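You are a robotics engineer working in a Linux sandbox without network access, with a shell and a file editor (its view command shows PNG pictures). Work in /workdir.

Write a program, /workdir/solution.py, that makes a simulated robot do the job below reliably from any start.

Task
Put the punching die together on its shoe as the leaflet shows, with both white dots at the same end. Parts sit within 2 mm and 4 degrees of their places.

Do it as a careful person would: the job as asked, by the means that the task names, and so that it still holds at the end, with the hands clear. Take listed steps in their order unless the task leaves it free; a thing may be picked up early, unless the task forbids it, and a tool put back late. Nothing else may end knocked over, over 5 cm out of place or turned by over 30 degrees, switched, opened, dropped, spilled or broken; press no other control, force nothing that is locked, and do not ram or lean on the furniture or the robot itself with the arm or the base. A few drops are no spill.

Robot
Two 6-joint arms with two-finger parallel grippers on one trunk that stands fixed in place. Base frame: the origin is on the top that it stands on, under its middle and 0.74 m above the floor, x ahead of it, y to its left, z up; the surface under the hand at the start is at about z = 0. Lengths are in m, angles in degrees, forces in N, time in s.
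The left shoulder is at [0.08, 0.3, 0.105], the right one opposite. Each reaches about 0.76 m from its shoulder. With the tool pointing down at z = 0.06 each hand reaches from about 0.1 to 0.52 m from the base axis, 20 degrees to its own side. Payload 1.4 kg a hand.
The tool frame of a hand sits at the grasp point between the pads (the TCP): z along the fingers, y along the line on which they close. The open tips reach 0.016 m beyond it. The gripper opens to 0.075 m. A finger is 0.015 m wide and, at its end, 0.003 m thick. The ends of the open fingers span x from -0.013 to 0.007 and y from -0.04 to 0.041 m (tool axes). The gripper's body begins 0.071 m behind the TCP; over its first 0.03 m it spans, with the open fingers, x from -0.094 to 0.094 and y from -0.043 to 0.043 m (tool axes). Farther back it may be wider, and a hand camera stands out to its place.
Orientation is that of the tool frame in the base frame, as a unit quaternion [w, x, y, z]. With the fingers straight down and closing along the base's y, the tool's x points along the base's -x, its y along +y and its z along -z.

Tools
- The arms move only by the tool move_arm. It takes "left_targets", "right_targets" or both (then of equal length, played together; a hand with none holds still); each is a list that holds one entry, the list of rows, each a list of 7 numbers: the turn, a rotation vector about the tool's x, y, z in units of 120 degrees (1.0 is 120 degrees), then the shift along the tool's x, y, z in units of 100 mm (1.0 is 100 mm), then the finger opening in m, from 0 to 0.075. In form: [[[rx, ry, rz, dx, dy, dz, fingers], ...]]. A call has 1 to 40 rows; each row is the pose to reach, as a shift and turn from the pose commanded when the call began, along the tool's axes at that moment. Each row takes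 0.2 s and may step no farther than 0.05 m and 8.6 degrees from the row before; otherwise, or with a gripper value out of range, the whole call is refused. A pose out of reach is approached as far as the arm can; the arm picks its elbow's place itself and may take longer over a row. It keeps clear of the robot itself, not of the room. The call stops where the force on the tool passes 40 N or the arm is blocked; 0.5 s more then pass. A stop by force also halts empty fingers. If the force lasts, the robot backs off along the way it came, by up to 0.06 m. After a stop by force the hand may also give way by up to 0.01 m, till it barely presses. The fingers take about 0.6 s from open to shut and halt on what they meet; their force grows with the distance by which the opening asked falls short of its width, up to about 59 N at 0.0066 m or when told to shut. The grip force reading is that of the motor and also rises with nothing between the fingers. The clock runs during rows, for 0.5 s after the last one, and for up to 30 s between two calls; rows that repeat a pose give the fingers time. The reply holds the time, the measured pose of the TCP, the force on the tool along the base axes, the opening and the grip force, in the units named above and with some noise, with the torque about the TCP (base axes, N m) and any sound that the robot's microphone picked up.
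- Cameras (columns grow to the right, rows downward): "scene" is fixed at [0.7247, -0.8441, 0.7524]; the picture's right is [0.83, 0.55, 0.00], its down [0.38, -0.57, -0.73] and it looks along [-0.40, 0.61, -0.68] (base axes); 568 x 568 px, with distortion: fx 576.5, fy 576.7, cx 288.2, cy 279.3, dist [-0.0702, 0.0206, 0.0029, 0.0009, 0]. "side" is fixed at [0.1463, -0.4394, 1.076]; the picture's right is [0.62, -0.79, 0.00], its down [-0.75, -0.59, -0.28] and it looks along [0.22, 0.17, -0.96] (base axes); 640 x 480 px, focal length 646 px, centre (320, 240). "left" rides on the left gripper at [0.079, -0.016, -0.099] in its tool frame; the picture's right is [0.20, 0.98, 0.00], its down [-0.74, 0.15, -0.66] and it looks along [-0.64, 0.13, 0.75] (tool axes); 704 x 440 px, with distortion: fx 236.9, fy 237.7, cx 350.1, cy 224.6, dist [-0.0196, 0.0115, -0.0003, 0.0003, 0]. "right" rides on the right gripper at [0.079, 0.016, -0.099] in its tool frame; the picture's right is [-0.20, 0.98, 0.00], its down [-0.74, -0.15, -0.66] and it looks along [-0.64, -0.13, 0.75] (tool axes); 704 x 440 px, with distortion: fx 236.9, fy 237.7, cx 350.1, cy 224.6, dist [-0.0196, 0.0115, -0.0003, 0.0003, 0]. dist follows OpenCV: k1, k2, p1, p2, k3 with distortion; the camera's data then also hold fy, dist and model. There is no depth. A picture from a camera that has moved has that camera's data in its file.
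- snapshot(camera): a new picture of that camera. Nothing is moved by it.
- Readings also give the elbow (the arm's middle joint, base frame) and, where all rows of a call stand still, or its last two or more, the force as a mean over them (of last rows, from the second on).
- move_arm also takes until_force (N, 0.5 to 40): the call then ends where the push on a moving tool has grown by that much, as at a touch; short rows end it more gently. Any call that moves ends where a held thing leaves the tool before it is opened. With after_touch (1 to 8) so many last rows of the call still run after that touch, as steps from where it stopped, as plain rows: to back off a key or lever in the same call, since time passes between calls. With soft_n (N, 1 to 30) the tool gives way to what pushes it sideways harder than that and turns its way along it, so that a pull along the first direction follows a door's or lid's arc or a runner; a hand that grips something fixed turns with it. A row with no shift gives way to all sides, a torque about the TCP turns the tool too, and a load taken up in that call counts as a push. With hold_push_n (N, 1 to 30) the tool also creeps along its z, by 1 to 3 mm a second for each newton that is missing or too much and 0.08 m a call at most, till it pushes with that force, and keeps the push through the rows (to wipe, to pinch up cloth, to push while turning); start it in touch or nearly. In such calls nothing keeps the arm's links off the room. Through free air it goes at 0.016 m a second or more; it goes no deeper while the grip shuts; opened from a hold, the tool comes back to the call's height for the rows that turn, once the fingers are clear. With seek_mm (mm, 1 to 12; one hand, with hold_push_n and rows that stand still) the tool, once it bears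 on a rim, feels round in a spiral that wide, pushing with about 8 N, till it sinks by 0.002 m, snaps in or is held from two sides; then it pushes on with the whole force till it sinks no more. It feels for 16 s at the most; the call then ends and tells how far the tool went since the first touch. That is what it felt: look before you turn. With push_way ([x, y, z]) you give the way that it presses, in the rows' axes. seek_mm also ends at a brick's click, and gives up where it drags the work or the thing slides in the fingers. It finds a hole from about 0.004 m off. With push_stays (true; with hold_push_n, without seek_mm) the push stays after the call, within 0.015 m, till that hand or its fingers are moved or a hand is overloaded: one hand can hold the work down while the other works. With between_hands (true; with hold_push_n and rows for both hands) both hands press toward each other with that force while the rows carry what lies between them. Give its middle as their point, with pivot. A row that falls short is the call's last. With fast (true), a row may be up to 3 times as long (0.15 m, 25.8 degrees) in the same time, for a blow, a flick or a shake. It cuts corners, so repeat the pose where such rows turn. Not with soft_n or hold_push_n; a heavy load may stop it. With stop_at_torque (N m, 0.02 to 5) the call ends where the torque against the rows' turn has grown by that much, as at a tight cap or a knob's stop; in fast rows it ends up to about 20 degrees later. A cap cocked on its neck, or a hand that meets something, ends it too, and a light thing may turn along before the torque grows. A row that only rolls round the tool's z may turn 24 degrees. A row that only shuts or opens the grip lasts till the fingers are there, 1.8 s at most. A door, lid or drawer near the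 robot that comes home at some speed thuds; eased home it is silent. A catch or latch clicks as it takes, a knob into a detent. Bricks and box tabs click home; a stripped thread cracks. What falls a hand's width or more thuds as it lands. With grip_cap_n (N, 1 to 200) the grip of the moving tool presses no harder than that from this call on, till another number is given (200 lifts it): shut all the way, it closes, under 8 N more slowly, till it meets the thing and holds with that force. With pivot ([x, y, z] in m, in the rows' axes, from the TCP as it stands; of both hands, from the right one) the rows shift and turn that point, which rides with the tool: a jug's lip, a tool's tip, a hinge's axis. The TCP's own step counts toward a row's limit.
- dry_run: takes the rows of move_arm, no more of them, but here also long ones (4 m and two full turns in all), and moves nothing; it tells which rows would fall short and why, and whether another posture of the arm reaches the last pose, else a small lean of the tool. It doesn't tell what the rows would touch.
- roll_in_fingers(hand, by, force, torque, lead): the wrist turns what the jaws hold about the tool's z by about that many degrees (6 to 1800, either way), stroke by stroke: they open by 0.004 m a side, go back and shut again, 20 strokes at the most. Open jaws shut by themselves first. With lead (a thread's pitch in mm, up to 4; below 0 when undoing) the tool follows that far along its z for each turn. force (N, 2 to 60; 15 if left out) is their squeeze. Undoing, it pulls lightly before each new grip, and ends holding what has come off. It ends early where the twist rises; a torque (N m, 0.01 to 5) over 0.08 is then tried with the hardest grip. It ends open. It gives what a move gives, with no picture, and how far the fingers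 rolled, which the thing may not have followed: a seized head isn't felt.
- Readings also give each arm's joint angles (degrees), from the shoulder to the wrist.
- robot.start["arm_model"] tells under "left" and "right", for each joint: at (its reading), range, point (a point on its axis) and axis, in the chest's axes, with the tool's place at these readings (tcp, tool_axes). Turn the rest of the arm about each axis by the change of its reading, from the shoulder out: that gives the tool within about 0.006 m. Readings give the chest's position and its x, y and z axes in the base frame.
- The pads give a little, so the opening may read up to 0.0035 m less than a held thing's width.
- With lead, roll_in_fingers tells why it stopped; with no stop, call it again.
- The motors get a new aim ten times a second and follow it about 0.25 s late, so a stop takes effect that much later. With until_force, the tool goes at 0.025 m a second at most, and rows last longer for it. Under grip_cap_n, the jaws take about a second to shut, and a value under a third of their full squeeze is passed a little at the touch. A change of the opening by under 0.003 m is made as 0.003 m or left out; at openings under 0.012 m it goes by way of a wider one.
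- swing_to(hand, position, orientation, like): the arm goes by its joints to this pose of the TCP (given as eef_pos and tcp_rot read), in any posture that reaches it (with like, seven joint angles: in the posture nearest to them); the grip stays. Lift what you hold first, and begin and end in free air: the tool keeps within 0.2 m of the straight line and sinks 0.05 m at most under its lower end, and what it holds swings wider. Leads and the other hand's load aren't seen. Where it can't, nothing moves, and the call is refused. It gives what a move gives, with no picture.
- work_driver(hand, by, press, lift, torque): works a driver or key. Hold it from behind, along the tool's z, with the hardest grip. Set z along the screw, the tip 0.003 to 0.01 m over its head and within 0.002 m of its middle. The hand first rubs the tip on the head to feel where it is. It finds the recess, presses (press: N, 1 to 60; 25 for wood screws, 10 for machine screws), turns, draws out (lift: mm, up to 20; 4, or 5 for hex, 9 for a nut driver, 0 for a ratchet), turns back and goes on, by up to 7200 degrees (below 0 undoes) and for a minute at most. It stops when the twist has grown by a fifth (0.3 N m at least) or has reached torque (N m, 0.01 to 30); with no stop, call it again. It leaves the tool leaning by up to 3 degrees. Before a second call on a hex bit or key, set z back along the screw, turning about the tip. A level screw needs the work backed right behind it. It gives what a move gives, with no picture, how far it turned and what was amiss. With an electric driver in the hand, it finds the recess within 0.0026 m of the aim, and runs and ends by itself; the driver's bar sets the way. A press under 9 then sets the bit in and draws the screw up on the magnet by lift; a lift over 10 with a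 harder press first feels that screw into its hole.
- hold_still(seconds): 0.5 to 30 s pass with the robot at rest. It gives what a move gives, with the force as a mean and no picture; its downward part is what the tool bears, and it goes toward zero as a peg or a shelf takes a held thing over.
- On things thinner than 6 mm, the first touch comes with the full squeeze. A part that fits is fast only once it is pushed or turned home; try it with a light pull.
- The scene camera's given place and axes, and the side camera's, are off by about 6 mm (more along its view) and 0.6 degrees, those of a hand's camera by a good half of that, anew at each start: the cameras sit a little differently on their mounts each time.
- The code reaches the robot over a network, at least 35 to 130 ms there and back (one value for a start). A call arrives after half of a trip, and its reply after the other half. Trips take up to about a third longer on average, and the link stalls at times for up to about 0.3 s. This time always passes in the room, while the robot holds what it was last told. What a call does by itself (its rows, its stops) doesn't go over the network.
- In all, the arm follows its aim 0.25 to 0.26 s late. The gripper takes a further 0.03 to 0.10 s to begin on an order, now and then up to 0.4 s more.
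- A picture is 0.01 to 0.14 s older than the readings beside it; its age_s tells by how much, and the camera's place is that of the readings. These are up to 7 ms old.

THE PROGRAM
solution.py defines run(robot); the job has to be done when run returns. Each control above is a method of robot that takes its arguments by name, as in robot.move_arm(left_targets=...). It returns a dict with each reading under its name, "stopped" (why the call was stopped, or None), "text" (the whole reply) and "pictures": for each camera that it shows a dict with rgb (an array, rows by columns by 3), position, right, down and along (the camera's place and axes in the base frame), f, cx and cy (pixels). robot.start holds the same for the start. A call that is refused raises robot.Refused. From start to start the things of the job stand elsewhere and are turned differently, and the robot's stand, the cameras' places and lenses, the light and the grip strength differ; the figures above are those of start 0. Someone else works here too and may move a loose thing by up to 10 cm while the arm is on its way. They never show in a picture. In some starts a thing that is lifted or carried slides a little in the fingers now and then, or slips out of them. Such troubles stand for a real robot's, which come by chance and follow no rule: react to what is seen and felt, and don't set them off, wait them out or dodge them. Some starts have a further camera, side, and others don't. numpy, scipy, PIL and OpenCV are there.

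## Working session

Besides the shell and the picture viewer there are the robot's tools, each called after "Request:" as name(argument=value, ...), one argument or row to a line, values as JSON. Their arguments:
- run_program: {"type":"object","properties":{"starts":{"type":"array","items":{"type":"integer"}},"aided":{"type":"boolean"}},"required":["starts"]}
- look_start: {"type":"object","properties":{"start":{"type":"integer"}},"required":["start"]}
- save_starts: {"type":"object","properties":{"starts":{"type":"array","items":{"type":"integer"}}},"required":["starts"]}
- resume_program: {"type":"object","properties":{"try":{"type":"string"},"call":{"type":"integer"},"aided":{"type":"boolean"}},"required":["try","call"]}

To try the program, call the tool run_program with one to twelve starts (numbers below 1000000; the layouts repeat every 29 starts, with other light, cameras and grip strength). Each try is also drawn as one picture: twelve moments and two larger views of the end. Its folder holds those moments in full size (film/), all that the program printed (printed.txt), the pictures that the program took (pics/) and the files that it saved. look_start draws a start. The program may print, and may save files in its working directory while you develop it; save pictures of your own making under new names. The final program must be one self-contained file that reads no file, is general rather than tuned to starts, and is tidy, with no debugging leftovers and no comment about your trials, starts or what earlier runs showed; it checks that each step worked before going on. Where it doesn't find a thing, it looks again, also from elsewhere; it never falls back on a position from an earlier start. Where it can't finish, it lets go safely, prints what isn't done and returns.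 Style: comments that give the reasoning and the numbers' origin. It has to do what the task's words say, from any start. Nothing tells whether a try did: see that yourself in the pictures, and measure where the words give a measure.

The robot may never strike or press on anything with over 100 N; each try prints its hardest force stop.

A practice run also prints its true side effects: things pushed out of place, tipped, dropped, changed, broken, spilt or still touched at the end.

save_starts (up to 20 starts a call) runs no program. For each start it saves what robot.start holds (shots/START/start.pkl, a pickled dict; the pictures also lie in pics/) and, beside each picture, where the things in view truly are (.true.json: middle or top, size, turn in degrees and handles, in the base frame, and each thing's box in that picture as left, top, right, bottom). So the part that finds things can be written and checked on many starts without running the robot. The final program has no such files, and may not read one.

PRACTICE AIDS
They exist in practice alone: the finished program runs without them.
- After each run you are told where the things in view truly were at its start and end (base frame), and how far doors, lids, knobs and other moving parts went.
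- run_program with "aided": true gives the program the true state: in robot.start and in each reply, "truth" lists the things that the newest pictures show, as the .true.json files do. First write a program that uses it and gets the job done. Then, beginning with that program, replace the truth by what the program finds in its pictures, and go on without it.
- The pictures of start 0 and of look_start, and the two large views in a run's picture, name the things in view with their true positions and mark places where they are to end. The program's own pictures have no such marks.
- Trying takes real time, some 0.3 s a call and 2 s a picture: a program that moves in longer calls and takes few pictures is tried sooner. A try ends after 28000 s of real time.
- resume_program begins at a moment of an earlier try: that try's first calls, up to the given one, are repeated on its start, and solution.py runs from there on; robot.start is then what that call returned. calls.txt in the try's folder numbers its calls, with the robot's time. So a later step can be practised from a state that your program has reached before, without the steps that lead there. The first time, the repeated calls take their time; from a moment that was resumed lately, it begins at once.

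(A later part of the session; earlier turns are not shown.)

```bash
cd /workdir && cat src/60_fit* src/65_find*
```

```text
# ---------------------------------------------------------------------------
# Measuring a thing's pose by laying its model's edges on those in pictures.
# ---------------------------------------------------------------------------

LIGHT = ((np.arange(256) / 255) ** GAMMA).astype(np.float32)
# Brightness and two colour differences; these count extra, since the wood's grain hardly shows in them.
CHANNELS = np.array([[0.33, 0.34, 0.33], [1.2, -1.2, 0], [0, 1, -1]], np.float32).T
EDGE_STEP = 2.0  # pixels between the points at which an edge is looked for
FAINT_EDGE = 3.0  # grey levels per pixel: about the strongest of the wood's grain


def spaced_along(starts, ends, step):
    """Evenly spaced points on a chain of straight pieces, with their directions."""
    lengths = norm(ends - starts)
    before = np.r_[0, np.cumsum(lengths)]
    at = np.arange(step / 2, before[-1], step)
    piece = np.searchsorted(before, at) - 1
    along = unit(ends - starts)[piece]
    return starts[piece] + along * (at - before[piece])[:, None], along


def visible_edges(thing, picture, others):
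    """Points and directions of the thing's edges that nothing known hides from the picture."""
    eye = apply(inverse(thing.pose), picture.eye)
    pixel = norm(eye - [0, 0, thing.kind.height / 2]) / picture.focal[0]
    step = max(EDGE_STEP * pixel, thing.kind.radius / 30)
    chains = [solid.edges(eye) for solid in thing.kind.solids]
    chains += [(rim, np.roll(rim, -1, 0)) for rim in thing.kind.rims if eye[2] > rim[0, 2]]
    pieces = [spaced_along(*chain, step) for chain in chains]
    owner = np.concatenate([np.full(len(piece[0]), i) for i, piece in enumerate(pieces)])
    points, along = map(np.vstack, zip(*pieces))
    seen = np.ones(len(points), bool)
    for i, solid in enumerate(thing.kind.solids):
        seen &= (owner == i) | ~solid.hides(eye, points, -0.1 * MM - 1.2 * MM * (owner.max() >= len(thing.kind.solids)))
    points, along = apply(thing.pose, points[seen]), along[seen] @ thing.pose[:3, :3].T
    seen = picture.inside(picture.project(points), 6)
    # An edge within a pixel or two of something in front of it cannot be told from that thing's.
    seen &= ~picture.gripper.hides(picture.eye, points, 0.8 * MM)
    nearer = points + unit(picture.eye - points) * 3 * pixel
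    for other in others:
        offset = other.pose[:3, 3] - picture.eye
        aside = norm(np.cross(offset, unit(thing.pose[:3, 3] - picture.eye)))
        if other is not thing and aside < other.kind.size + thing.kind.size:
            seen &= ~other.hides(picture.eye, nearer, pixel)
    return points[seen], along[seen]


def edge_frames(picture, points, along):
    pixels = picture.project(points)
    way = unit(picture.project(points + along * 1e-4) - pixels)
    return pixels, way, way[:, ::-1] * [1, -1]


def nearest_edges(picture, points, along, reach):
    """For each point the picture's edge beside it: pixel, normal and strength.

    Blur acts on the light itself, so the edge is placed in linear light and not in grey levels.
    """
    pixels, way, normal = edge_frames(picture, points, along)
    offsets = np.arange(-reach - 2, reach + 2.01, 0.5)
    grid = (pixels[:, None, None] + normal[:, None, None] * offsets[:, None, None]
            + way[:, None, None] * np.array([-1, 0, 1])[:, None])
    light = picture.sample(cv2.LUT(picture.rgb, LIGHT), grid.reshape(len(points), -1, 2))
    light = light.reshape(len(points), -1, 3, 3).mean(2)
    grey_per_light = 255 / GAMMA * (light.mean(1, keepdims=True) + 0.003) ** (1 / GAMMA - 1)
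    slope = norm(gaussian_filter1d((light * grey_per_light) @ CHANNELS, 1.2, axis=1, order=1)) * 2
    peak = np.zeros(slope.shape, bool)
    peak[:, 4:-4] = (slope[:, 4:-4] >= slope[:, 3:-5]) & (slope[:, 4:-4] > slope[:, 5:-3])
    best = np.clip(np.argmax(slope * peak * np.exp(-(offsets / reach) ** 2), 1), 1, len(offsets) - 2)
    before, top, after = (slope[np.arange(len(points)), best + i] for i in (-1, 0, 1))
    found = offsets[best] + np.clip(0.25 * (before - after) / np.minimum(before - 2 * top + after, -1e-6), -0.5, 0.5)
    return pixels + normal * found[:, None], normal, top * peak[np.arange(len(points)), best]


def agreement(picture, pixels, way):
    """For each set of pixels, how nearly the picture's slopes run across edges that lie that way."""
    smooth = cv2.GaussianBlur(picture.rgb.astype(np.float32) @ CHANNELS, (0, 0), 0.8)
    by_x, by_y = (picture.sample(cv2.Sobel(smooth, -1, *order, scale=1 / 8), pixels) for order in ((1, 0), (0, 1)))
    cosine, sine = way.astype(np.float32).T[..., None]
    across, lengthwise = norm(by_x * sine - by_y * cosine), norm(by_x * cosine + by_y * sine)
    return ((across - lengthwise) / (across + lengthwise + 5)).mean(1)


def best_shift(picture, points, along, reach):
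    """The shift in whole pixels at which the edges agree best with the picture."""
    pixels, way, _ = edge_frames(picture, *(a[::1 + len(points) // 150] for a in (points, along)))
    shifts = np.array(list(itertools.product(range(-reach, reach + 1), repeat=2)))
    return shifts[agreement(picture, pixels + shifts[:, None], way).argmax()]


def best_move(thing, moves, picture, others):
    """The thing's pose after that one of many small moves with which its edges agree best with the picture."""
    points, along = visible_edges(thing, picture, others)
    if not len(points):
        return thing.pose
    points, along = (a[::1 + len(points) // 150] for a in (points, along))
    return moves[agreement(picture, picture.project(apply(moves, points)), edge_frames(picture, points, along)[1]).argmax()] @ thing.pose


class Fit:
    """Moves things as one rigid body until their edges lie on those in the pictures.

    spread tells how far the body may be off: turns, then shifts, in the axes of the anchor.
    With search (pixels) the first picture is searched that far before the fine steps.
    Afterwards: move (to be applied to the poses), support (the share of the visible edges
    that the pictures bear out), count (of edge points) and doubt (what is left of spread).
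    """

    def __init__(self, things, pictures, spread, others=(), anchor=None, search=0, reaches=(4, 2.5, 1.5)):
        self.anchor = things[0].pose if anchor is None else anchor
        self.spread = np.r_[np.maximum(spread, 1e-6), 0.2]  # the last: outlines seem up to 0.2 pixels wider or narrower
        self.x, self.doubt = np.zeros(7), self.spread
        self.support, self.count = 0.0, 0
        for stage, reach in enumerate((search,) * (search > 0) + tuple(reaches)):
            moved = [Thing(thing.kind, self.move @ thing.pose) for thing in things]
            around = moved + [other for other in others if other not in things]
            views = []
            for picture in pictures:
                points, along = map(np.vstack, zip(*(visible_edges(thing, picture, around) for thing in moved)))
                if len(points) < 6:
                    continue
                if search and not stage:
                    pixels, _, normal = edge_frames(picture, points, along)
                    found = pixels + best_shift(picture, points, along, reach), normal, np.full(len(points), 20.0)
                    views = [(picture, apply(inverse(self.move), points), *found, np.zeros(len(points)))]
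                    break
                found = nearest_edges(picture, points, along, reach)
                middle = picture.project(moved[0].middle)
                outward = np.sign(((found[0] - middle) * found[1]).sum(1))
                views.append((picture, apply(inverse(self.move), points), *found, outward))
            if not views:
                self.support, self.count = 0.0, 0
                return
            self.settle(views, max(reach / 4, 0.35))

    @property
    def evidence(self):
        """The number of edge points borne out, beyond those that chance would give."""
        return (self.support - 0.15) * self.count

    @property
    def move(self):
        return self.move_by(self.x)

    def move_by(self, x):
        return self.anchor @ twist(x[:6]) @ inverse(self.anchor)

    def misses(self, views, x):
        move = self.move_by(x)
        return np.concatenate([((picture.project(apply(move, points)) - pixels) * normal).sum(1) + outward * x[6]
                               for picture, points, pixels, normal, _, outward in views])

    def settle(self, views, tolerance):
        strength = np.concatenate([view[4] for view in views])
        trust = strength ** 2 / (strength ** 2 + (2 * FAINT_EDGE) ** 2)
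        misses = self.misses(views, self.x)
        slopes = np.array([self.misses(views, self.x + nudge) - misses for nudge in np.eye(7) * 1e-6]).T * 1e6
        for _ in range(4):
            # Neighbouring points err alike, so each counts as if it were good to 0.7 pixels only.
            weight = trust / (1 + (misses / tolerance) ** 2) / 0.7 ** 2
            matrix = slopes.T @ (slopes * weight[:, None]) + np.diag(self.spread ** -2)
            step = -np.linalg.solve(matrix, slopes.T @ (weight * misses) + self.x / self.spread ** 2)
            self.x, misses = self.x + step, misses + slopes @ step
        self.doubt = np.sqrt(np.diag(np.linalg.inv(matrix)))
        self.support, self.count = np.mean(trust / (1 + (misses / 0.8) ** 4)), len(misses)


def best_fit(thing, poses, picture, spread, others, anchor=None, **how):
    """Fits the thing from each of these poses; gives the best support and the pose that goes with it."""
    others = [other for other in others if other is not thing]
    fits = [Fit([Thing(thing.kind, pose)], [picture], spread, others, anchor, **how) for pose in poses]
    best = int(np.argmax([fit.support for fit in fits]))
    trace("fit", f"best {best} of {len(fits)}", thing, fits[best])
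    return fits[best].support, fits[best].move @ poses[best]


def spread_of(shift_mm, height_mm=0.0, yaw_deg=0.0, lean_deg=0.0):
    return np.r_[lean_deg * DEG, lean_deg * DEG, yaw_deg * DEG, shift_mm * MM, shift_mm * MM, height_mm * MM]


# ---------------------------------------------------------------------------
# Finding things. The pictures are laid over each other at the height of a
# kind's top, where only that kind is sharp. Patches of its colour and size
# are then tried against the pictures' edges.
# ---------------------------------------------------------------------------

# Tints beside the wood, with their spreads, as read off the parts' tops in many pictures.
STEEL = (-0.1, -0.13, -0.23), (0.45, 0.05, 0.08)
BLACK = (-1.05, -0.15, -0.30), (0.3, 0.05, 0.08)
TINTS = {
    LEAFLET: ((0.3, -0.15, -0.25), (0.3, 0.05, 0.08)),
    SHOE: ((-0.58, -0.19, -0.33), (0.25, 0.04, 0.07)),
    STRIPPER: ((-0.38, -0.36, -0.48), (0.3, 0.08, 0.1)),
    TOP_PLATE: ((0.15, -0.14, -0.24), (0.35, 0.05, 0.07)),
    PILLAR: STEEL, SMALL_BUTTON: STEEL, LARGE_BUTTON: STEEL, SMALL_PUNCH: BLACK, LARGE_PUNCH: BLACK,
    COLLAR: ((-0.5, 0.17, 0.36), (0.35, 0.07, 0.16)),
    RED_SPRING: ((-0.4, 0.55, -0.13), (0.35, 0.2, 0.15)),
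    YELLOW_SPRING: ((-0.1, 0.06, 0.65), (0.35, 0.06, 0.25)),
}
PILLAR_IN_RACK = 4 * MM  # the rack's holes end this far over the bench
SURE = 0.2  # the least score of a find: its edge support times the root of its colour share; real parts reach 0.35 to 0.7


def clear_views(pictures, thing, others, count):
    """The pictures that show the thing's top largest."""
    marks = np.vstack([thing.middle, apply(thing.pose, thing.kind.points[::1 + len(thing.kind.points) // 8])])
    worth = []
    for picture in pictures:
        seen = picture.inside(picture.project(marks), 6) & ~picture.gripper.hides(picture.eye, marks, 2 * MM)
        for other in others:
            if other is not thing and other.kind.size > 0.1:
                seen &= ~other.hides(picture.eye, marks, -3 * MM)
        worth.append(seen.mean() ** 2 * abs(picture.eye[2] - thing.middle[2]) / norm(thing.middle - picture.eye) ** 3)
    return [pictures[i] for i in np.argsort(worth)[::-1][:count] if worth[i] > 0.1 * max(worth)]


def score_of(fit, colour):
    """A few edge points may fit by chance; a small part in two pictures shows about 90."""
    return fit.support * np.sqrt(colour) * min(fit.count / 70, 1)


def dot_contrast(thing, pictures):
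    """How much lighter the white dot's place is than the same place at the other end."""
    places = apply(thing.pose, DOTS[thing.kind] * np.array([[1, 1, 1], [-1, -1, 1]]))
    levels = []
    for picture in pictures:
        pixels = picture.project(places)
        seen = picture.inside(pixels, 2) & ~picture.gripper.hides(picture.eye, places, 2 * MM)
        levels.append(np.where(seen, picture.sample(picture.tints_beside_wood(), pixels[None])[0, :, 0], np.nan))
    plain = TINTS[thing.kind][0][0]
    here, there = (np.median(seen[seen == seen]) if (seen == seen).any() else None for seen in np.reshape(levels, (-1, 2)).T)
    if here is None or there is None:  # a dot is lighter than its plate by 0.8 or so
        return 0.0 if here is there else here - plain - 0.4 if there is None else plain + 0.4 - there
    return here - there


class Sweep:
    CELL, COARSE = 2 * MM, 5

    def __init__(self, pictures, low, high):
        self.pictures, self.low = pictures, np.array(low, float)
        counts = np.ceil((np.array(high) - self.low) / (self.CELL * self.COARSE)).astype(int)
        self.shape = tuple(counts * self.COARSE)
        self.knots = self.spot(np.moveaxis(np.indices(counts), 0, -1) * self.COARSE + (self.COARSE - 1) / 2)
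        self.tints = [picture.tints_beside_wood() for picture in pictures]
        self.clear = [picture.clear_of_gripper().astype(np.float32) for picture in pictures]

    def spot(self, cells):
        return self.low + np.asarray(cells) * self.CELL

    def views(self, images, z):
        """Each image as it falls on the level z, and how much its picture can tell there."""
        knots = np.dstack([self.knots, np.full(self.knots.shape[:2], z)])
        for picture, image, clear in zip(self.pictures, images, self.clear):
            pixels = picture.project(knots)
            if picture.eye[2] > z + 0.01 and picture.inside(pixels).any():
                size = (picture.eye[2] - z) / norm(knots - picture.eye) ** 3
                pixels, size = (cv2.resize(a.astype(np.float32), self.shape[::-1]) for a in (pixels, size ** 1.5))
                yield picture.sample(image, pixels), size * (picture.sample(clear, pixels) > 0.99)

    def share(self, tint, z):
        """For each cell of the level z, the share of the pictures that show that tint there."""
        mean, spread = np.float32(tint)
        alike = [np.exp(-0.25 * (((image - mean) / spread) ** 2 @ np.ones(3, np.float32))) for image in self.tints]
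        total, weights = np.zeros((2,) + self.shape, np.float32)
        for view, weight in self.views(alike, z):
            total += view * weight
            weights += weight
        return total / (weights + 0.3)

    def seen_against_wood(self, levels):
        """For each level, the cells that some picture shows in front of bare wood: they are empty."""
        woods = [cv2.erode(picture.wood(), np.ones((3, 3))) for picture in self.pictures]
        return [np.any([(view > 0.99) & (weight > 0.3) for view, weight in self.views(woods, z)], 0) for z in levels]

    @staticmethod
    def peaks(score, count, apart):
        score = score.copy()
        for _ in range(count):
            cell = np.unravel_index(score.argmax(), score.shape)
            if score[cell] < 0.1:
                return
            yield cell
            cv2.circle(score, (int(cell[1]), int(cell[0])), int(apart), 0, -1)

    def round_guesses(self, kind, foot, free):
        radius = norm(np.moveaxis(np.indices((25, 25)), 0, -1) - 12) * self.CELL
        bore = norm(kind.rims[0][0, :2]) if kind.rims else -1
        top = (radius > bore) & (radius < kind.radius - 0.5 * MM)
        around = (radius > kind.radius + 3 * MM) & (radius < kind.radius + 9 * MM)
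        score = cv2.filter2D(self.share(TINTS[kind], foot + kind.height), -1, top / top.sum() - around / around.sum()) * free
        return [(standing(*self.spot(cell), z=foot), score[cell]) for cell in self.peaks(score, 5, 8)]

    def flat_guesses(self, layers, free, turn):
        """layers: (share, low corner, high corner, width of a border that lacks the tint), in the kind's frame."""
        offsets = (np.moveaxis(np.indices((125, 125)), 0, -1) - 62) * 2 * self.CELL
        yaws = np.arange(0, turn, 5 * DEG)
        scores = np.zeros((len(yaws),) + free[::2, ::2].shape, np.float32)
        for share, low, high, border in layers:
            share = cv2.blur(share, (3, 3))[::2, ::2]
            for score, yaw in zip(scores, yaws):
                local = offsets @ spin(2, yaw)[:2, :2]
                outside = np.maximum(low - local, local - high).max(-1)
                on, beside = outside < 0, (outside > 2 * MM) & (outside < border)
                score += cv2.filter2D(share, -1, on / on.sum() - beside / beside.sum()) / len(layers)
        best = scores.max(0) * free[::2, ::2]
        return [(standing(*self.spot(np.multiply(cell, 2)), yaws[scores[:, cell[0], cell[1]].argmax()]), best[cell])
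                for cell in self.peaks(best, 3, 6)]

    def free(self, kind, others, floor):
        """The cells in which a thing could rest at that height: clear of the others, and over one if off the bench."""
        cells = self.spot(np.moveaxis(np.indices(self.shape)[:, ::2, ::2], 0, -1))
        over, under = (np.dstack([cells, np.full(cells.shape[:2], floor + z * MM)]) for z in (5, -3))
        free = np.full(cells.shape[:2], True) if floor < 0.01 else np.any([other.distance(under) < 0 for other in others], 0)
        for other in others:
            if {kind, other.kind} != {PILLAR, RACK}:
                free &= other.distance(over) > 4 * MM
        return cv2.resize(free.astype(np.float32), self.shape[::-1], interpolation=cv2.INTER_NEAREST)

    def guesses(self, kind, others, floor):
        free = self.free(kind, others, floor)
        if kind.round:
            return self.round_guesses(kind, floor, free)
        if kind is RACK:
            # It hardly differs from the bench in colour, but the pillars stand in its first two holes.
            pillars = [other.pose[:2, 3] for other in others if other.kind is PILLAR]
            first = RACK.rims[0].mean(0)[0]
            return [(standing(*a, np.arctan2(*(b - a)[::-1])) @ shift(-first), 0.5) for a, b in itertools.permutations(pillars, 2)]
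        if kind is LEAFLET:
            # A level cut through the sloping sheet is a strip, and the higher the farther back.
            front, back = LEAFLET_FACE[0], LEAFLET_FACE[2]
            cuts = [front + (back - front) * z / back[2] for z in (0.0, 0.07, 0.14)]
            return self.flat_guesses([(self.share(TINTS[kind], z), np.array([-0.21, y]), np.array([0.21, y + 0.025]), 0.025)
                                      for _, y, z in cuts], free, 2 * np.pi)
        plate = kind.solids[0]
        layer = self.share(TINTS[kind], floor + plate.high[2]), plate.low[:2], plate.high[:2], 0.014
        return [(shift(floor * UP) @ pose, score) for pose, score in self.flat_guesses([layer], free, np.pi)]

    def standing_things(self, kind, others, floor):
        """Things of that kind which the pictures may show upright at that height, each with its score."""
        for pose, colour in self.guesses(kind, others, floor):
            thing = Thing(kind, pose)
            views = clear_views(self.pictures, thing, others, 5)
            reaches = (10, 6, 4, 2.5) if kind is LEAFLET else (5, 3, 1.5)
            fit = Fit([thing], views, spread_of(4 if kind.round else 8, yaw_deg=0 if kind.round else 3), others, reaches=reaches)
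            thing.pose = fit.move @ thing.pose
            if kind in DOTS:
                if dot_contrast(thing, views[:3]) < 0:
                    thing.pose = thing.pose @ spin(2, np.pi)
                fit = Fit([thing], views, spread_of(3, yaw_deg=2), others, reaches=(3, 1.5))
                thing.pose = fit.move @ thing.pose
            yield score_of(fit, colour), thing

    def lying_things(self, kind, others, floor):
        """Likewise for a round part that has fallen over. Its colour tells the way it lies only if it is long."""
        radius = kind.solids[0].r
        corner = np.array([kind.height / 2, 0.8 * radius])
        layer = self.share(TINTS[kind], floor + radius), -corner, corner, 0.014
        for pose, colour in self.flat_guesses([layer], self.free(None, others, floor), np.pi):
            pose = shift(floor * UP) @ pose
            thing = Thing(kind, pose @ kind.lying)
            views = clear_views(self.pictures, thing, others, 4)
            if views:
                turns = np.array([-4, 0, 4] if kind is PILLAR else range(0, 360, 20)) * DEG
                thing.pose = best_fit(thing, pose @ spin(2, turns) @ kind.lying, views[0], spread_of(5, yaw_deg=6), others, pose, search=14)[1]
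                # It may rest on something, which takes a fit in height and slope as well.
                fits = [Fit([thing], views, spread, others, shift(thing.middle), reaches=(7, 4, 2.5, 1.5))
                        for spread in (spread_of(3, 0, 4), spread_of(4, 4, 4, 5))]
                fit = fits[int(fits[1].support > fits[0].support + 0.08)]
                thing.pose = fit.move @ thing.pose
                if all(other.distance(apply(thing.pose, kind.points)).min() > -4 * MM for other in others):
                    yield score_of(fit, colour), thing

    def find(self, kinds, others):
        """One upright thing for each entry of kinds, as far as they are found. Large ones first: they hide small ones."""
        things = []
        large = [[kind] * kinds.count(kind) for kind in (LEAFLET, SHOE, STRIPPER, TOP_PLATE, PILLAR, RACK)]
        for group in large + [[kind for kind in kinds if kind.round and kind is not PILLAR]]:
            found = [one for kind in dict.fromkeys(group)
                     for one in self.standing_things(kind, others + things, PILLAR_IN_RACK * (kind is PILLAR))]
            for score, thing in sorted(found, key=lambda one: -one[0]):
                taken = any(other.kind.round and norm(other.pose[:2, 3] - thing.pose[:2, 3]) < 0.018 for other in others + things)
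                # The leaflet's print breaks up its colour, but nothing else is like it.
                if score > SURE / (2 if thing.kind is LEAFLET else 1) and thing.kind in group and not (taken and thing.kind.round):
                    group.remove(thing.kind)
                    things.append(thing)
                    if thing.kind is LEAFLET:
                        others = others + [Thing(EASEL, thing.pose)]
        return things

    def anyhow(self, kind, others):
        """All things of a kind that the pictures may show: upright or fallen, on the bench or on something flat."""
        floors = [0.0] + [PILLAR_IN_RACK] * (kind is PILLAR)
        floors += [other.pose[2, 3] + other.kind.solids[0].high[2] for other in others
                   if other.kind in (SHOE, RACK, STRIPPER, TOP_PLATE) and kind is not SHOE]
        for floor in floors:
            if self.free(kind, others, floor).any():
                yield from self.standing_things(kind, others, floor)
                if kind.round and floor != PILLAR_IN_RACK:
                    yield from self.lying_things(kind, others, floor)
```

```bash
cd /workdir && cat src/70_plan*
```

```text
# ---------------------------------------------------------------------------
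# Planning: which hand takes a part, from where, and by which way.
# ---------------------------------------------------------------------------

# The steep pitches serve to stand up a part that has fallen over.
PITCHES, HEADINGS = np.arange(-60, 66, 5) * DEG, np.arange(0, 360, 10) * DEG

# The width that is gripped, and the fingertips' height over the part's foot (mm): low on flat parts,
# and on the others high enough to stay over whatever the part goes into.
GRIPS = {SMALL_BUTTON: (21.8, 20.5), LARGE_BUTTON: (27.6, 20.5), PILLAR: (15.9, 72), COLLAR: (28, 3), STRIPPER: (36, 2),
         RED_SPRING: (20, 12), YELLOW_SPRING: (26, 12), SMALL_PUNCH: (18, 37.5), LARGE_PUNCH: (24, 37.5), TOP_PLATE: (20, 23)}
TAKE_ROOM, RELEASE_ROOM = 14 * MM, 8 * MM  # how much wider than the part the fingers open
OUT_OF_RACK = 45 * MM
PUNCHES = (SMALL_PUNCH, LARGE_PUNCH)

# Balls (x, y, z, radius in mm) that fill a finger, y counted outward from its pad, and the rest of the gripper.
FINGER_BALLS = np.array([(x, r, z, r) for z, r, xs in ((14.5, 1.5, (5.5, 2, -2)), (9, 2.2, (5, 0, -6)), (2, 3, (4, -4, -12)),
                                                       (-8, 4, (3, -5, -13, -21)), (-19, 6, (1, -10, -20, -30)),
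                                                       (-33, 9, (-2, -20, -38)), (-53, 13, (-6, -28, -50))) for x in xs]) * MM
BODY_BALLS = np.array([(x, y, z, 12) for x in (-12, -35, -58, -81) for y in (-33, -11, 11, 33) for z in (-77, -103)]
                      + [(-44, 0, -130, 34), (-44, 0, -166, 36), (25, 0, -120, 14), (55, 0, -118, 16)]) * MM
CAMERA_BALL = np.array([86, 17, -107, 15]) * MM
# The wrist's motors and the forearm: link, place on it and radius.
LINK_BALLS = [(3, (0.04, 0, 0.074), 0.04), (3, (0.07, 0, 0.074), 0.04), (3, (0, 0, 0), 0.05)] + [
    (2, (-0.06, 0, z), 0.04) for z in (0.06, 0.12, 0.18)]

TRUNK = Kind("trunk", [rod(130, 0, 75), rod(70, 75, 900)])
ARM_FOOT = Kind("arm's foot", [Box(0.08, 0.21, 0, 0.022), rod(80, 0, 75), rod(110, 75, 150)])
WALL = Kind("wall", [Solid(list(itertools.product((-1.2, 1.2), (0, 0.2), (0, 1.0))))])
CLUTTER_HEIGHT = 0.08  # of what else stands on the bench: tins and cartons


def over_fingertips(kind):
    """The height of a held part's top over the fingertips, which is also how far it can slide down and stay held."""
    return kind.height - GRIPS[kind][1] * MM


def pinch(spot, tips, heading, pitch):
    """The tool with its pads over a spot and the fingertips' lower corner at that height."""
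    under_pad = 4 * MM * np.cos(pitch) + 5 * MM * abs(np.sin(pitch))
    return tool_pose(spot * [1, 1, 0] + (tips + under_pad)[..., None] * UP, heading, pitch) @ shift(-PAD)


def grasps(kind):
    """Tool poses in the part's frame, by pitch and heading."""
    pitch, heading = np.meshgrid(PITCHES, HEADINGS, indexing="ij")
    return pinch(np.zeros(3), GRIPS[kind][1] * MM, heading, pitch)


def loose_grasps(thing):
    """Grasps that reach farther than the proper ones and hold well enough for dragging.

    Gives tool poses, their costs, the turn that the shutting jaws give the thing, and the opening.
    """
    kind = thing.kind
    if thing.directed:
        # Anywhere along a plate, and askew by as much as the jaws' opening allows.
        along, askew = (np.arange(-70, 71, 14), range(-40, 41, 10)) if not kind.round else ([0], [0])
        along, askew, end, pitch = np.array(list(itertools.product(along, askew, (0, 180), range(-10, 51, 5)))).T
        spots = apply(thing.pose, np.outer(along * MM, [1, 0, 0]) + kind.round * GRIPS[kind][1] * MM * UP)
        heading = np.arctan2(*thing.pose[1::-1, 2 * kind.round]) + (end + askew) * DEG
        tools = pinch(spots, apply(thing.pose, kind.points)[:, 2].min() + 2 * MM, heading, pitch * DEG)
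        costs = (askew / 20) ** 2 + (along / 70) ** 2 + (pitch / 35) ** 2
        return tools, costs, askew * DEG, GRIPS[kind][0] * MM + TAKE_ROOM if kind.round else OPEN
    # Rolled jaws lift the camera off the bench, but the upper one has to stay under the part's top.
    # Should they slip, they had better push the part back than away.
    rolls, beyond = (range(-40, 41, 5), (0, 3)) if kind.squat else ([0], [0])
    heading, pitch, roll, beyond, under = np.array(list(itertools.product(
        range(0, 360, 5), range(36, 69, 2), rolls, beyond, (1.5, 3.5, 6) if kind.squat else (1.5,)))).T
    rise = kind.radius * np.tan(np.arcsin(abs(np.sin(roll * DEG)) * np.sin(pitch * DEG)))
    pads = thing.pose[:3, 3] + spin(2, heading * DEG)[:, :3, 0] * beyond[:, None] * MM + np.outer(kind.height - rise - under * MM, UP)
    tools = tool_pose(pads, heading * DEG, pitch * DEG) @ spin(2, roll * DEG) @ shift(-PAD)
    return tools, (roll / 20) ** 2 + (3 - beyond) / 2 + (6 - under) / 3, np.zeros(len(tools)), (GRIPS[kind][0] + 2) * MM + TAKE_ROOM


def hovering(tool, kind):
    """The pose from which a part is looked at and approached: fingertips 25 mm over it, and drawn back as they lean."""
    rise = 25 * MM + over_fingertips(kind)
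    back = -tool[..., :3, 2] * [1, 1, 0]
    return shift(rise * (UP + 0.7 * back)) @ tool


def same_when_turned(kind, costs):
    """Each heading's cost if the part may be turned in the ways that leave it as it was."""
    if kind.round:
        return np.broadcast_to(costs.min(-1, keepdims=True), costs.shape)
    return np.minimum(costs, np.roll(costs, len(HEADINGS) // 2, -1)) if kind is TOP_PLATE else costs


def across(only):
    """The headings that will do: all, or only the two at which the jaws close across a part's x."""
    return np.arange(len(HEADINGS)) % (len(HEADINGS) // 2 if only else 1) == 0


def within_range(q):
    return ((q > LOWEST) & (q < HIGHEST)).all(-1)


def posture_cost(q):
    """Low for a bent elbow and a wrist near its middle."""
    cost = (np.maximum(50 * DEG - q[..., 2], 0) / (25 * DEG)) ** 2 + (q[..., 4] / (45 * DEG)) ** 2 + (q[..., 5] / (120 * DEG)) ** 2
    return np.where(within_range(q), cost, np.inf)


def pitch_cost():
    """At 10 degrees the fingertips stand right under the wrist, and the camera still looks well down."""
    return ((PITCHES[:, None] - 8 * DEG) / (25 * DEG)) ** 2


def crowding(gap):
    """The fingers need 25 mm round a part, and 50 mm leave the choice of a grasp free."""
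    return np.where(gap > 0.025, np.maximum(0.05 - gap, 0) / 0.02, np.inf)


@functools.lru_cache(maxsize=None)
def surface_points(kind):
    """Points about a centimetre apart on a part's outside."""
    points = []
    for solid in kind.solids:
        low, high = solid.points.min(0), solid.points.max(0)
        levels = np.linspace(low[2], high[2], 2 + int((high[2] - low[2]) / 0.015))
        if isinstance(solid, Cylinder):
            points += [circle(solid.r, z, count=8) for z in levels]
        else:
            points.append(list(itertools.product(np.linspace(low[0], high[0], 17), (low[1], 0, high[1]), levels)))
    return np.vstack(points)


def robot_balls(arm, q, opening, loaded=False):
    """Centres (for each posture) and radii of balls that fill the gripper, the forearm and what it carries."""
    camera = CAMERA_BALL * [1, SIDE[arm.hand], 1, 1]
    fingers = [np.c_[centres, FINGER_BALLS[:, 3]] for centres in on_both_fingers(FINGER_BALLS[:, :3], opening)]
    balls = np.vstack(fingers + [BODY_BALLS, camera])
    if loaded:
        load = surface_points(arm.held.kind)
        slid = load[load[:, 2] < MM] - (Seat.hover_for(arm.held.kind) - 15 * MM) * UP
        load = apply(arm.in_hand, np.vstack([load, slid]))
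        balls = np.vstack([balls, np.c_[load, np.zeros(len(load))]])
    links = link_poses(arm.hand, q)
    centres = [apply(links[link], point)[..., None, :] for link, point, _ in LINK_BALLS]
    return (np.concatenate([apply(arm.pose_at(q), balls[:, :3])] + centres, -2),
            np.r_[balls[:, 3], [radius for _, _, radius in LINK_BALLS]])


class Bench:
    """What is known to stand on the bench, and how much room that leaves."""

    def __init__(self, arms):
        self.arms, self.things = arms, []
        self.fixed = [Thing(TRUNK, np.eye(4))] + [Thing(ARM_FOOT, standing(*arm_base(arm.hand)[:2])) for arm in arms]
        self.sweep = None

    def map_clutter(self, sweep):
        """Whatever is neither bare wood nor a known thing is kept clear of as well."""
        for leaflet in (thing for thing in self.things if thing.kind is LEAFLET):
            # The easel has its back to a wall, and the rack is screwed down in line with that wall.
            yaw = yaw_of(leaflet.pose)
            yaw += sum(wrap(2 * (yaw_of(thing.pose) - yaw)) / 2 for thing in self.things if thing.kind is RACK)
            behind = spin(2, yaw)[:3, 1]
            # The survey has shown that the arms have 0.3 m of room round their bases.
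            wall = max(*apply(leaflet.pose, EASEL.points) @ behind, *(arm_base(arm.hand) @ behind + 0.3 for arm in self.arms))
            self.fixed += [Thing(EASEL, leaflet.pose), Thing(WALL, spin(2, yaw) @ shift(0, wall))]
        bare, *above = sweep.seen_against_wood((0.0, 0.025, 0.05))
        cells = np.dstack([sweep.spot(np.moveaxis(np.indices(sweep.shape), 0, -1)), np.full(sweep.shape, 5 * MM)])
        known = np.min([thing.distance(cells) for thing in self.things + self.fixed if thing.kind is not WALL], 0) < 0.025
        # Slivers under 3 cm are what parts hide from the cameras, not things.
        clutter = cv2.morphologyEx((~(bare | np.any(above, 0) | known)).astype(np.uint8), cv2.MORPH_OPEN, np.ones((15, 15)))
        self.sweep = sweep
        self.to_clutter = cv2.distanceTransform(1 - clutter, cv2.DIST_L2, 3) * sweep.CELL

    def beside_clutter(self, points):
        cells = np.clip(((points[..., :2] - self.sweep.low) / self.sweep.CELL).astype(int), 0, np.array(self.sweep.shape) - 1)
        return self.to_clutter[cells[..., 0], cells[..., 1]]

    def room(self, arm, q, opening, loaded=False, ignore=(), also=()):
        """For each posture, the narrowest gap between the arm and anything else, up to 2 cm."""
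        centres, radii = robot_balls(arm, q, opening, loaded)
        gaps = np.minimum(centres[..., 2] - radii, 0.02)
        if self.sweep:
            gaps = np.minimum(gaps, np.maximum(self.beside_clutter(centres), centres[..., 2] - CLUTTER_HEIGHT) - radii)
        radii = np.broadcast_to(radii, gaps.shape)
        for thing in [thing for thing in self.things if thing not in ignore and thing is not arm.held] + self.fixed + list(also):
            low, high = (pick(apply(thing.pose, thing.kind.points), 0) for pick in (np.min, np.max))
            near = np.maximum(low - centres, centres - high).max(-1) < radii + 0.02
            if near.any():
                gaps[near] = np.minimum(gaps[near], thing.distance(centres[near]) - radii[near])
        gap = gaps.min(-1)
        # The arms' own links, as thick lines: those of the other arm, which is parked, and this one's upper arm.
        for other in self.arms:
            links = link_poses(other.hand, q if other is arm else other.parked)
            chain = [links[1][..., :3, 3], links[2][..., :3, 3]]
            if other is not arm:
                chain += [links[3][:3, 3], apply(links[3], (0.07, 0, 0.074)), apply(links[5], (0, 0, 0.08)), apply(links[5], WRIST_TO_TCP)]
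            for start, end in zip(chain, chain[1:]):
                start, span = start[..., None, :], (end - start)[..., None, :]
                count = -3 if other is arm else None  # the forearm may lie along the upper arm
                offsets = centres[..., :count, :] - start
                along = np.clip((offsets * span).sum(-1) / (span * span).sum(-1), 0, 1)
                thickness = 0.04 if other is arm else 0.08
                gap = np.minimum(gap, (norm(offsets - along[..., None] * span) - radii[..., :count]).min(-1) - thickness)
        return gap

    def costs(self, arm, tools, opening, usable=True, ignore=(), also=(), check=True):
        """The cost of each grasp, given the tool's poses from the lowest to the highest; infinite if it won't do."""
        q = arm.joints_at(np.array(tools))
        cost = np.where(usable, posture_cost(q).max(0), np.inf)
        if check and np.isfinite(cost).any():
            open_ = np.isfinite(cost)
            # The fingertips are meant to come within 2 mm of what is under them, so that height is judged apart.
            lowest = self.room(arm, q[0][open_], opening, ignore=ignore, also=also)
            raised = arm.joints_at(shift(5 * MM * UP) @ tools[0][open_])
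            postures = np.concatenate([np.where(np.isnan(raised), q[1][open_], raised)[None], q[1:, open_]])
            gap = self.room(arm, postures, opening, ignore=ignore, also=also).min(0)
            cost[open_] += np.where((lowest > 0.5 * MM) & (gap > 2.5 * MM), np.maximum(7 * MM - gap, 0) / (2 * MM), np.inf)
        return cost

    def table_costs(self, arm, thing, pose=None, check=True):
        """Costs of taking the thing from where it is, or of taking or leaving it at that pose (or poses, unchecked)."""
        kind, place = thing.kind, thing.pose if pose is None else pose
        tool = place[..., None, None, :, :] @ grasps(kind)
        hover = hovering(tool, kind)
        tools = [tool, shift((hover - tool)[..., :3, 3] / 2) @ tool, hover] if check else [tool, hover]
        if kind is PILLAR:
            tools.append(shift(OUT_OF_RACK * UP) @ tool)
        there = [Thing(kind, pose)] if check and pose is not None else []
        usable = across(kind is STRIPPER or lean_of(place).max() > 45 * DEG)
        return pitch_cost() + self.costs(arm, tools, GRIPS[kind][0] * MM + TAKE_ROOM, usable, [thing] * len(there), there, check)

    def seat_costs(self, arm, thing, seat):
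        """Costs of fitting the thing, and for each grasp how far over its seat it has to be let go."""
        kind = thing.kind
        tool = seat.pose @ grasps(kind)
        top = seat.hover - seat.floor
        best, drop = np.full(tool.shape[:2], np.inf), np.zeros(tool.shape[:2])
        for low in np.array([0, 4, 8, 12, 16] if seat.guide is PILLAR else [0]) * MM:
            tools = [shift(height * UP) @ tool for height in np.linspace(low, top, 4)]
            # The fitting is where the pitch matters most; and a longer slide is a little worse.
            cost = self.costs(arm, tools, GRIPS[kind][0] * MM + RELEASE_ROOM, across(kind is STRIPPER), [thing])
            cost += 2 * pitch_cost() + low / (10 * MM)
            drop[cost < best] = low
            best = np.minimum(best, cost)
        return best, drop

    def best_carry(self, kind, taking, leaving):
        """The cheapest (cost, arm, tool in the part's frame when taken, and when left, index of the latter)."""
        total = np.array([same_when_turned(kind, a) + b for a, b in zip(taking, leaving)])
        hand, pitch, heading = np.unravel_index(total.argmin(), total.shape)
        turns = range(len(HEADINGS)) if kind.round else (0, len(HEADINGS) // 2) if kind is TOP_PLATE else (0,)
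        first = min(((heading + turn) % len(HEADINGS) for turn in turns), key=lambda i: taking[hand][pitch, i])
        return Carry(total.min(), self.arms[hand], grasps(kind)[pitch, first], grasps(kind)[pitch, heading], (hand, pitch, heading))

    def gaps_round(self, thing, poses):
        """For each of these poses, the gap between the thing and its nearest neighbour."""
        feet = apply(poses, surface_points(thing.kind)[::2]) * [1, 1, 0] + 5 * MM * UP
        return np.min([other.distance(feet) for other in self.things + self.fixed if other is not thing]
                      + [self.beside_clutter(feet)], 0).min(-1)

    def free_spots(self, thing):
        """Spots of bare bench 3 cm apart, the turns that matter there, and a cost for each that grows as room runs out."""
        spots = np.array(list(itertools.product(np.arange(0.1, 0.6, 0.03), np.arange(-0.66, 0.67, 0.03))))
        reach = np.min([norm(spots - arm_base(arm.hand)[:2]) for arm in self.arms], 0)
        spots = shift(np.c_[spots, np.zeros(len(spots))][(reach > 0.18) & (reach < 0.53)])
        yaws = HEADINGS[:1] if thing.kind.round else HEADINGS
        cost = crowding(self.gaps_round(thing, spots[:, None] @ spin(2, yaws)))
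        return spots[np.isfinite(cost).any(1)], yaws, cost[np.isfinite(cost).any(1)]

    def fitting(self, thing, seat, taking=None):
        """The best carry to the seat, given the costs of taking the thing."""
        costs, drops = zip(*(self.seat_costs(arm, thing, seat) for arm in self.arms))
        carry = self.best_carry(thing.kind, np.zeros_like(costs) if taking is None else taking, costs)
        carry.drop = np.array(drops)[carry.index]
        return carry, costs

    def plan(self, thing, seat):
        """The next carry of the thing toward its seat: straight there, or to a spot from which that is easier."""
        kind = thing.kind
        taking = [self.table_costs(arm, thing) for arm in self.arms]
        best, fitting = self.fitting(thing, seat, taking)
        # A carry more is worth about 30 degrees of pitch at the seat, and more for a part that topples easily.
        extra = 12 if kind.round and not kind.squat else 3
        least = extra + np.min(taking) + np.min(fitting)
        if best.cost <= least + 1 or not np.isfinite(least):
            return best
        # Spots are ranked by the arms' reach alone, which is quick, and only the first ones checked for room.
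        spots, yaws, crowded = self.free_spots(thing)
        any_way = Thing(TOP_PLATE if kind is STRIPPER else kind, None)
        there = np.array([self.table_costs(arm, any_way, spots, False) for arm in self.arms], np.float32)
        legs = [np.array([same_when_turned(kind, cost) for cost in ends], np.float32)[:, None] for ends in (taking, fitting)]
        arrive, leave = (np.array([(np.roll(there, -turn, -1) + leg).min((0, 2, 3)) for turn in range(len(yaws))]).T for leg in legs)
        nearer = 20 + 20 * norm(spots[:, :2, 3] - seat.pose[:2, 3])[:, None]  # where even that takes a further carry
        rank = arrive + np.minimum(leave, nearer) + crowded + extra
        for _ in range(24):
            spot, turn = np.unravel_index(rank.argmin(), rank.shape)
            if not rank[spot, turn] < best.cost:
                break
            pose = spots[spot] @ spin(2, yaws[turn])
            there = [self.table_costs(arm, thing, pose) for arm in self.arms]
            relay = self.best_carry(kind, taking, there)
            relay.cost += min(self.best_carry(kind, there, fitting).cost, nearer[spot, 0]) + crowded[spot, turn] + extra
            relay.spot = pose
            best = min(best, relay, key=lambda carry: carry.cost)
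            rank[spot] = np.inf
        return best

    def choose(self, things, seat):
        """The best carry or drag for any of these things, and that thing. One that lies may be stood on either end."""
        def plans(planner):
            for thing in things:
                poses = [thing.pose]
                if thing.fallen and len(thing.kind.solids) == 1:
                    poses.append(thing.pose @ shift(thing.kind.height * UP) @ spin(0, np.pi))
                for thing.pose in poses:
                    yield planner(thing), thing, thing.pose

        for planner in (lambda thing: self.plan(thing, seat), self.plan_drag):
            best, thing, pose = min(plans(planner), key=lambda plan: plan[0].cost)
            thing.pose = pose
            if np.isfinite(best.cost):
                break
        return best, thing

    def still_fits(self, carry, seat):
        costs, drops = self.seat_costs(carry.arm, carry.arm.held, seat)
        carry.drop = drops[carry.index[1:]]
        return costs[carry.index[1:]] < carry.cost + 3

    def spot_for(self, arm):
        """A pose close by in which the arm can leave what it holds, just as it holds it."""
        thing = arm.held
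        spots, yaws, crowded = self.free_spots(thing)
        poses = spots[:, None] @ spin(2, HEADINGS)
        tools = poses @ inverse(arm.in_hand)
        tools = np.array([tools, hovering(tools, thing.kind)])
        cost = crowded + norm(spots[:, None, :3, 3] - thing.middle) / 0.15
        likely = cost + self.costs(arm, tools, 0, check=False)
        cost = cost + self.costs(arm, shift(3 * MM * UP) @ tools, arm.width + RELEASE_ROOM, likely < np.sort(likely, None)[400])
        if not np.isfinite(cost.min()):
            raise Hopeless(f"there is no place to put the {thing.kind.name} down")
        return poses[np.unravel_index(cost.argmin(), cost.shape)]

    def plan_drag(self, thing):
        """For a thing that cannot be taken where it is: a loose grasp, and a place near by to drag it to."""
        tools, costs, turns, opening = loose_grasps(thing)
        costs = np.array([costs + self.costs(arm, [tools, hovering(tools, thing.kind)], opening) for arm in self.arms])
        hands, which = np.nonzero(np.isfinite(costs))
        if not len(hands):
            return Drag(np.inf, None, None, opening, None)
        pads = apply(tools[which], PAD)
        turned = shift(pads) @ spin(2, np.outer([0.5, 1], turns[which])) @ shift(-pads) @ thing.pose
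        costs = costs[hands, which] + np.maximum(10 * MM - self.gaps_round(thing, turned).min(0), 0) / (2 * MM)
        drags = []
        for i in np.argsort(costs)[:6]:
            arm, tool = self.arms[hands[i]], tools[which[i]]
            cost, path = self.best_drag(thing, turned[1, i], arm, tool, opening)
            drags.append(Drag(costs[i] + cost, arm, inverse(thing.pose) @ tool, opening, path))
        return min(drags, key=lambda drag: drag.cost)

    def best_drag(self, thing, pose, arm, tool, opening):
        """The cost and the moves of the best straight drag for a thing that the tool holds in that pose."""
        steps, ground = np.arange(-0.12, 0.121, 0.03), Thing(thing.kind, pose).ground
        ends = np.array([(0, 0, turn * DEG, x, y, 0) for turn in range(-50, 51, 25) for x in steps for y in steps])
        moves = ground @ twist(ends * np.linspace(0, 1, 7)[1:, None, None]) @ inverse(ground)
        gaps = self.gaps_round(thing, moves @ pose)
        # A little of its weight is taken, which keeps the fingertips off the bench.
        moves, places = shift(3 * MM * UP) @ moves, moves[-1] @ pose
        tools = np.concatenate([moves @ tool, hovering(moves[-1:] @ tool, thing.kind)])
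        cost = self.costs(arm, tools, opening, gaps.min(0) > min(self.gaps_round(thing, pose) - MM, 12 * MM), [thing]) / 2
        cost += crowding(np.maximum(gaps[-1], 0.026)) + norm(ends[:, 3:]) / 0.08 + 2 * ends[:, 2] ** 2
        # A place from which it still cannot be taken counts by how near it is.
        far = 20 + 100 * np.min([norm(places[:, :2, 3] - arm_base(one.hand)[:2]) for one in self.arms], 0)
        likely = cost + np.min([self.table_costs(one, thing, places, False).min((1, 2)) for one in self.arms] + [far], 0)
        best = np.inf, None
        for i in np.argsort(likely)[:8]:
            if likely[i] < best[0]:
                taking = min([self.table_costs(one, thing, places[i]).min() for one in self.arms] + [far[i]])
                best = min(best, (cost[i] + taking, moves[:, i]), key=lambda one: one[0])
        return best

    def way_to(self, arm, goal):
        """Postures that lead to the goal with room to spare: lifted at the shoulder as far as it takes."""
        def lifted(q, angle):
            return np.clip(q + np.array([0, -1, 0, 1, 0, 0]) * angle * DEG, LOWEST, np.maximum(HIGHEST, q))

        def folded(q):
            return np.r_[q[0], FOLDED[1:4], q[4:] / 2]

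        ways = [[lifted(arm.q, a), lifted(goal, b)] for a, b in sorted(itertools.product((0, 6, 13, 22, 34), repeat=2), key=sum)]
        ways += [[lifted(arm.q, a), folded(arm.q), folded(goal), lifted(goal, b)] for a in (6, 22) for b in (6, 22)]
        best, widest = None, 0
        for way in ways:
            corners = np.array([arm.q] + way + [goal])
            q = np.vstack([np.linspace(a, b, 2 + int(abs(b - a).max() / (1.5 * DEG))) for a, b in zip(corners, corners[1:])])
            gap = self.room(arm, q, arm.width if arm.held else max(arm.width, arm.opening), arm.held is not None)
            # Near its ends a way cannot have more room than they have; from there on it wants 15 mm.
            tips = arm.pose_at(q)[:, :3, 3]
            wanted = np.minimum(15 * MM, np.minimum(*(max(gap[end] - MM, -0.02) + norm(tips - tips[end]) / 8 for end in (0, -1))))
            spare = (gap - wanted).min() + 10 * MM
            if spare > widest:
                best, widest = corners[1:], spare
            if spare >= 10 * MM:
                break
        if best is None:
            raise Trouble(f"no free way for the {arm.hand} arm")
        return [q for q, before in zip(best, [arm.q] + list(best)) if abs(q - before).max() > 1e-6] or [goal]


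Drag = collections.namedtuple("Drag", "cost arm taken opening moves")


class Carry:
    def __init__(self, cost, arm, taken, left, index):
        self.cost, self.arm, self.taken, self.left, self.index = cost, arm, taken, left, index
        self.spot = None  # where the part is set down on the bench, if it does not go to its seat
        self.drop = 0.0  # how far over its seat it is let go


class Seat:
    """A part's place on the shoe, and the entrances through which its foot has to find its way there."""

    def __init__(self, shoe, kind, x, floor, *entrances):
        self.shoe, self.kind, self.x, self.floor = shoe, kind, x * MM, floor * MM
        self.entrances = [(height * MM, guide) for height, guide in entrances]
        self.entry, self.guide = self.entrances[0]
        self.hover = self.entry + self.hover_for(kind)  # the height of the part's foot as it arrives
        self.thing = None  # the part that has been fitted here
        self.helped = 0  # how often it had to be helped down after it was let go
        self.feet = np.array([rim.mean(0) * [1, 0, 0] for rim in kind.rims[:2]] or [np.zeros(3)])  # where it has to enter

    @staticmethod
    def hover_for(kind):
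        """High enough that a part which has slid down in the fingers on its way still touches nothing."""
        return np.clip(over_fingertips(kind) + 5 * MM, 15 * MM, 35 * MM)

    @property
    def pose(self):
        return self.shoe.pose @ shift(self.x, 0, self.floor)

    def has_entered(self, thing):
        """Whether a part is upright in line with the seat, between it and the entrance."""
        offset = (thing.pose - self.pose)[:3, 3]
        return lean_of(thing.pose) < 8 * DEG and norm(offset[:2]) < 3 * MM and -4 * MM < offset[2] < self.entry - self.floor + 4 * MM

    def is_filled_by(self, thing):
        """The task allows 2 mm and 4 degrees; a picture tells a height to about 0.5 mm and a lean to 1 degree.

        A punch's head has play, which blurs its height; but a punch is either home or 7 mm proud.
        """
        proud, lean = (3.5 * MM, 4 * DEG) if self.kind in PUNCHES else (1.2 * MM, 2.5 * DEG)
        return self.has_entered(thing) and thing.pose[2, 3] < self.floor + proud and lean_of(thing.pose) < lean


# The leaflet's steps in their order: part, place along the shoe, height of its foot when seated, and the
# height and owner of each entrance (mm). The small button, the red spring and the small punch go at the dot's end.
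STEPS = [
    (SMALL_BUTTON, -25, 5, (24, SHOE)), (LARGE_BUTTON, 25, 5, (24, SHOE)),
    (PILLAR, -74, 5, (24, SHOE)), (PILLAR, 74, 5, (24, SHOE)),
    (COLLAR, -74, 24, (117, PILLAR)), (COLLAR, 74, 24, (117, PILLAR)),
    (STRIPPER, 0, 38, (117, PILLAR)),
    (RED_SPRING, -25, 46.3, (49, STRIPPER)), (YELLOW_SPRING, 25, 46.3, (49, STRIPPER)),
    (SMALL_PUNCH, -25, 38.6, (74, RED_SPRING), (46, STRIPPER)), (LARGE_PUNCH, 25, 38.6, (74, YELLOW_SPRING), (46, STRIPPER)),
    (TOP_PLATE, 0, 84.7, (117, PILLAR)),
]
```

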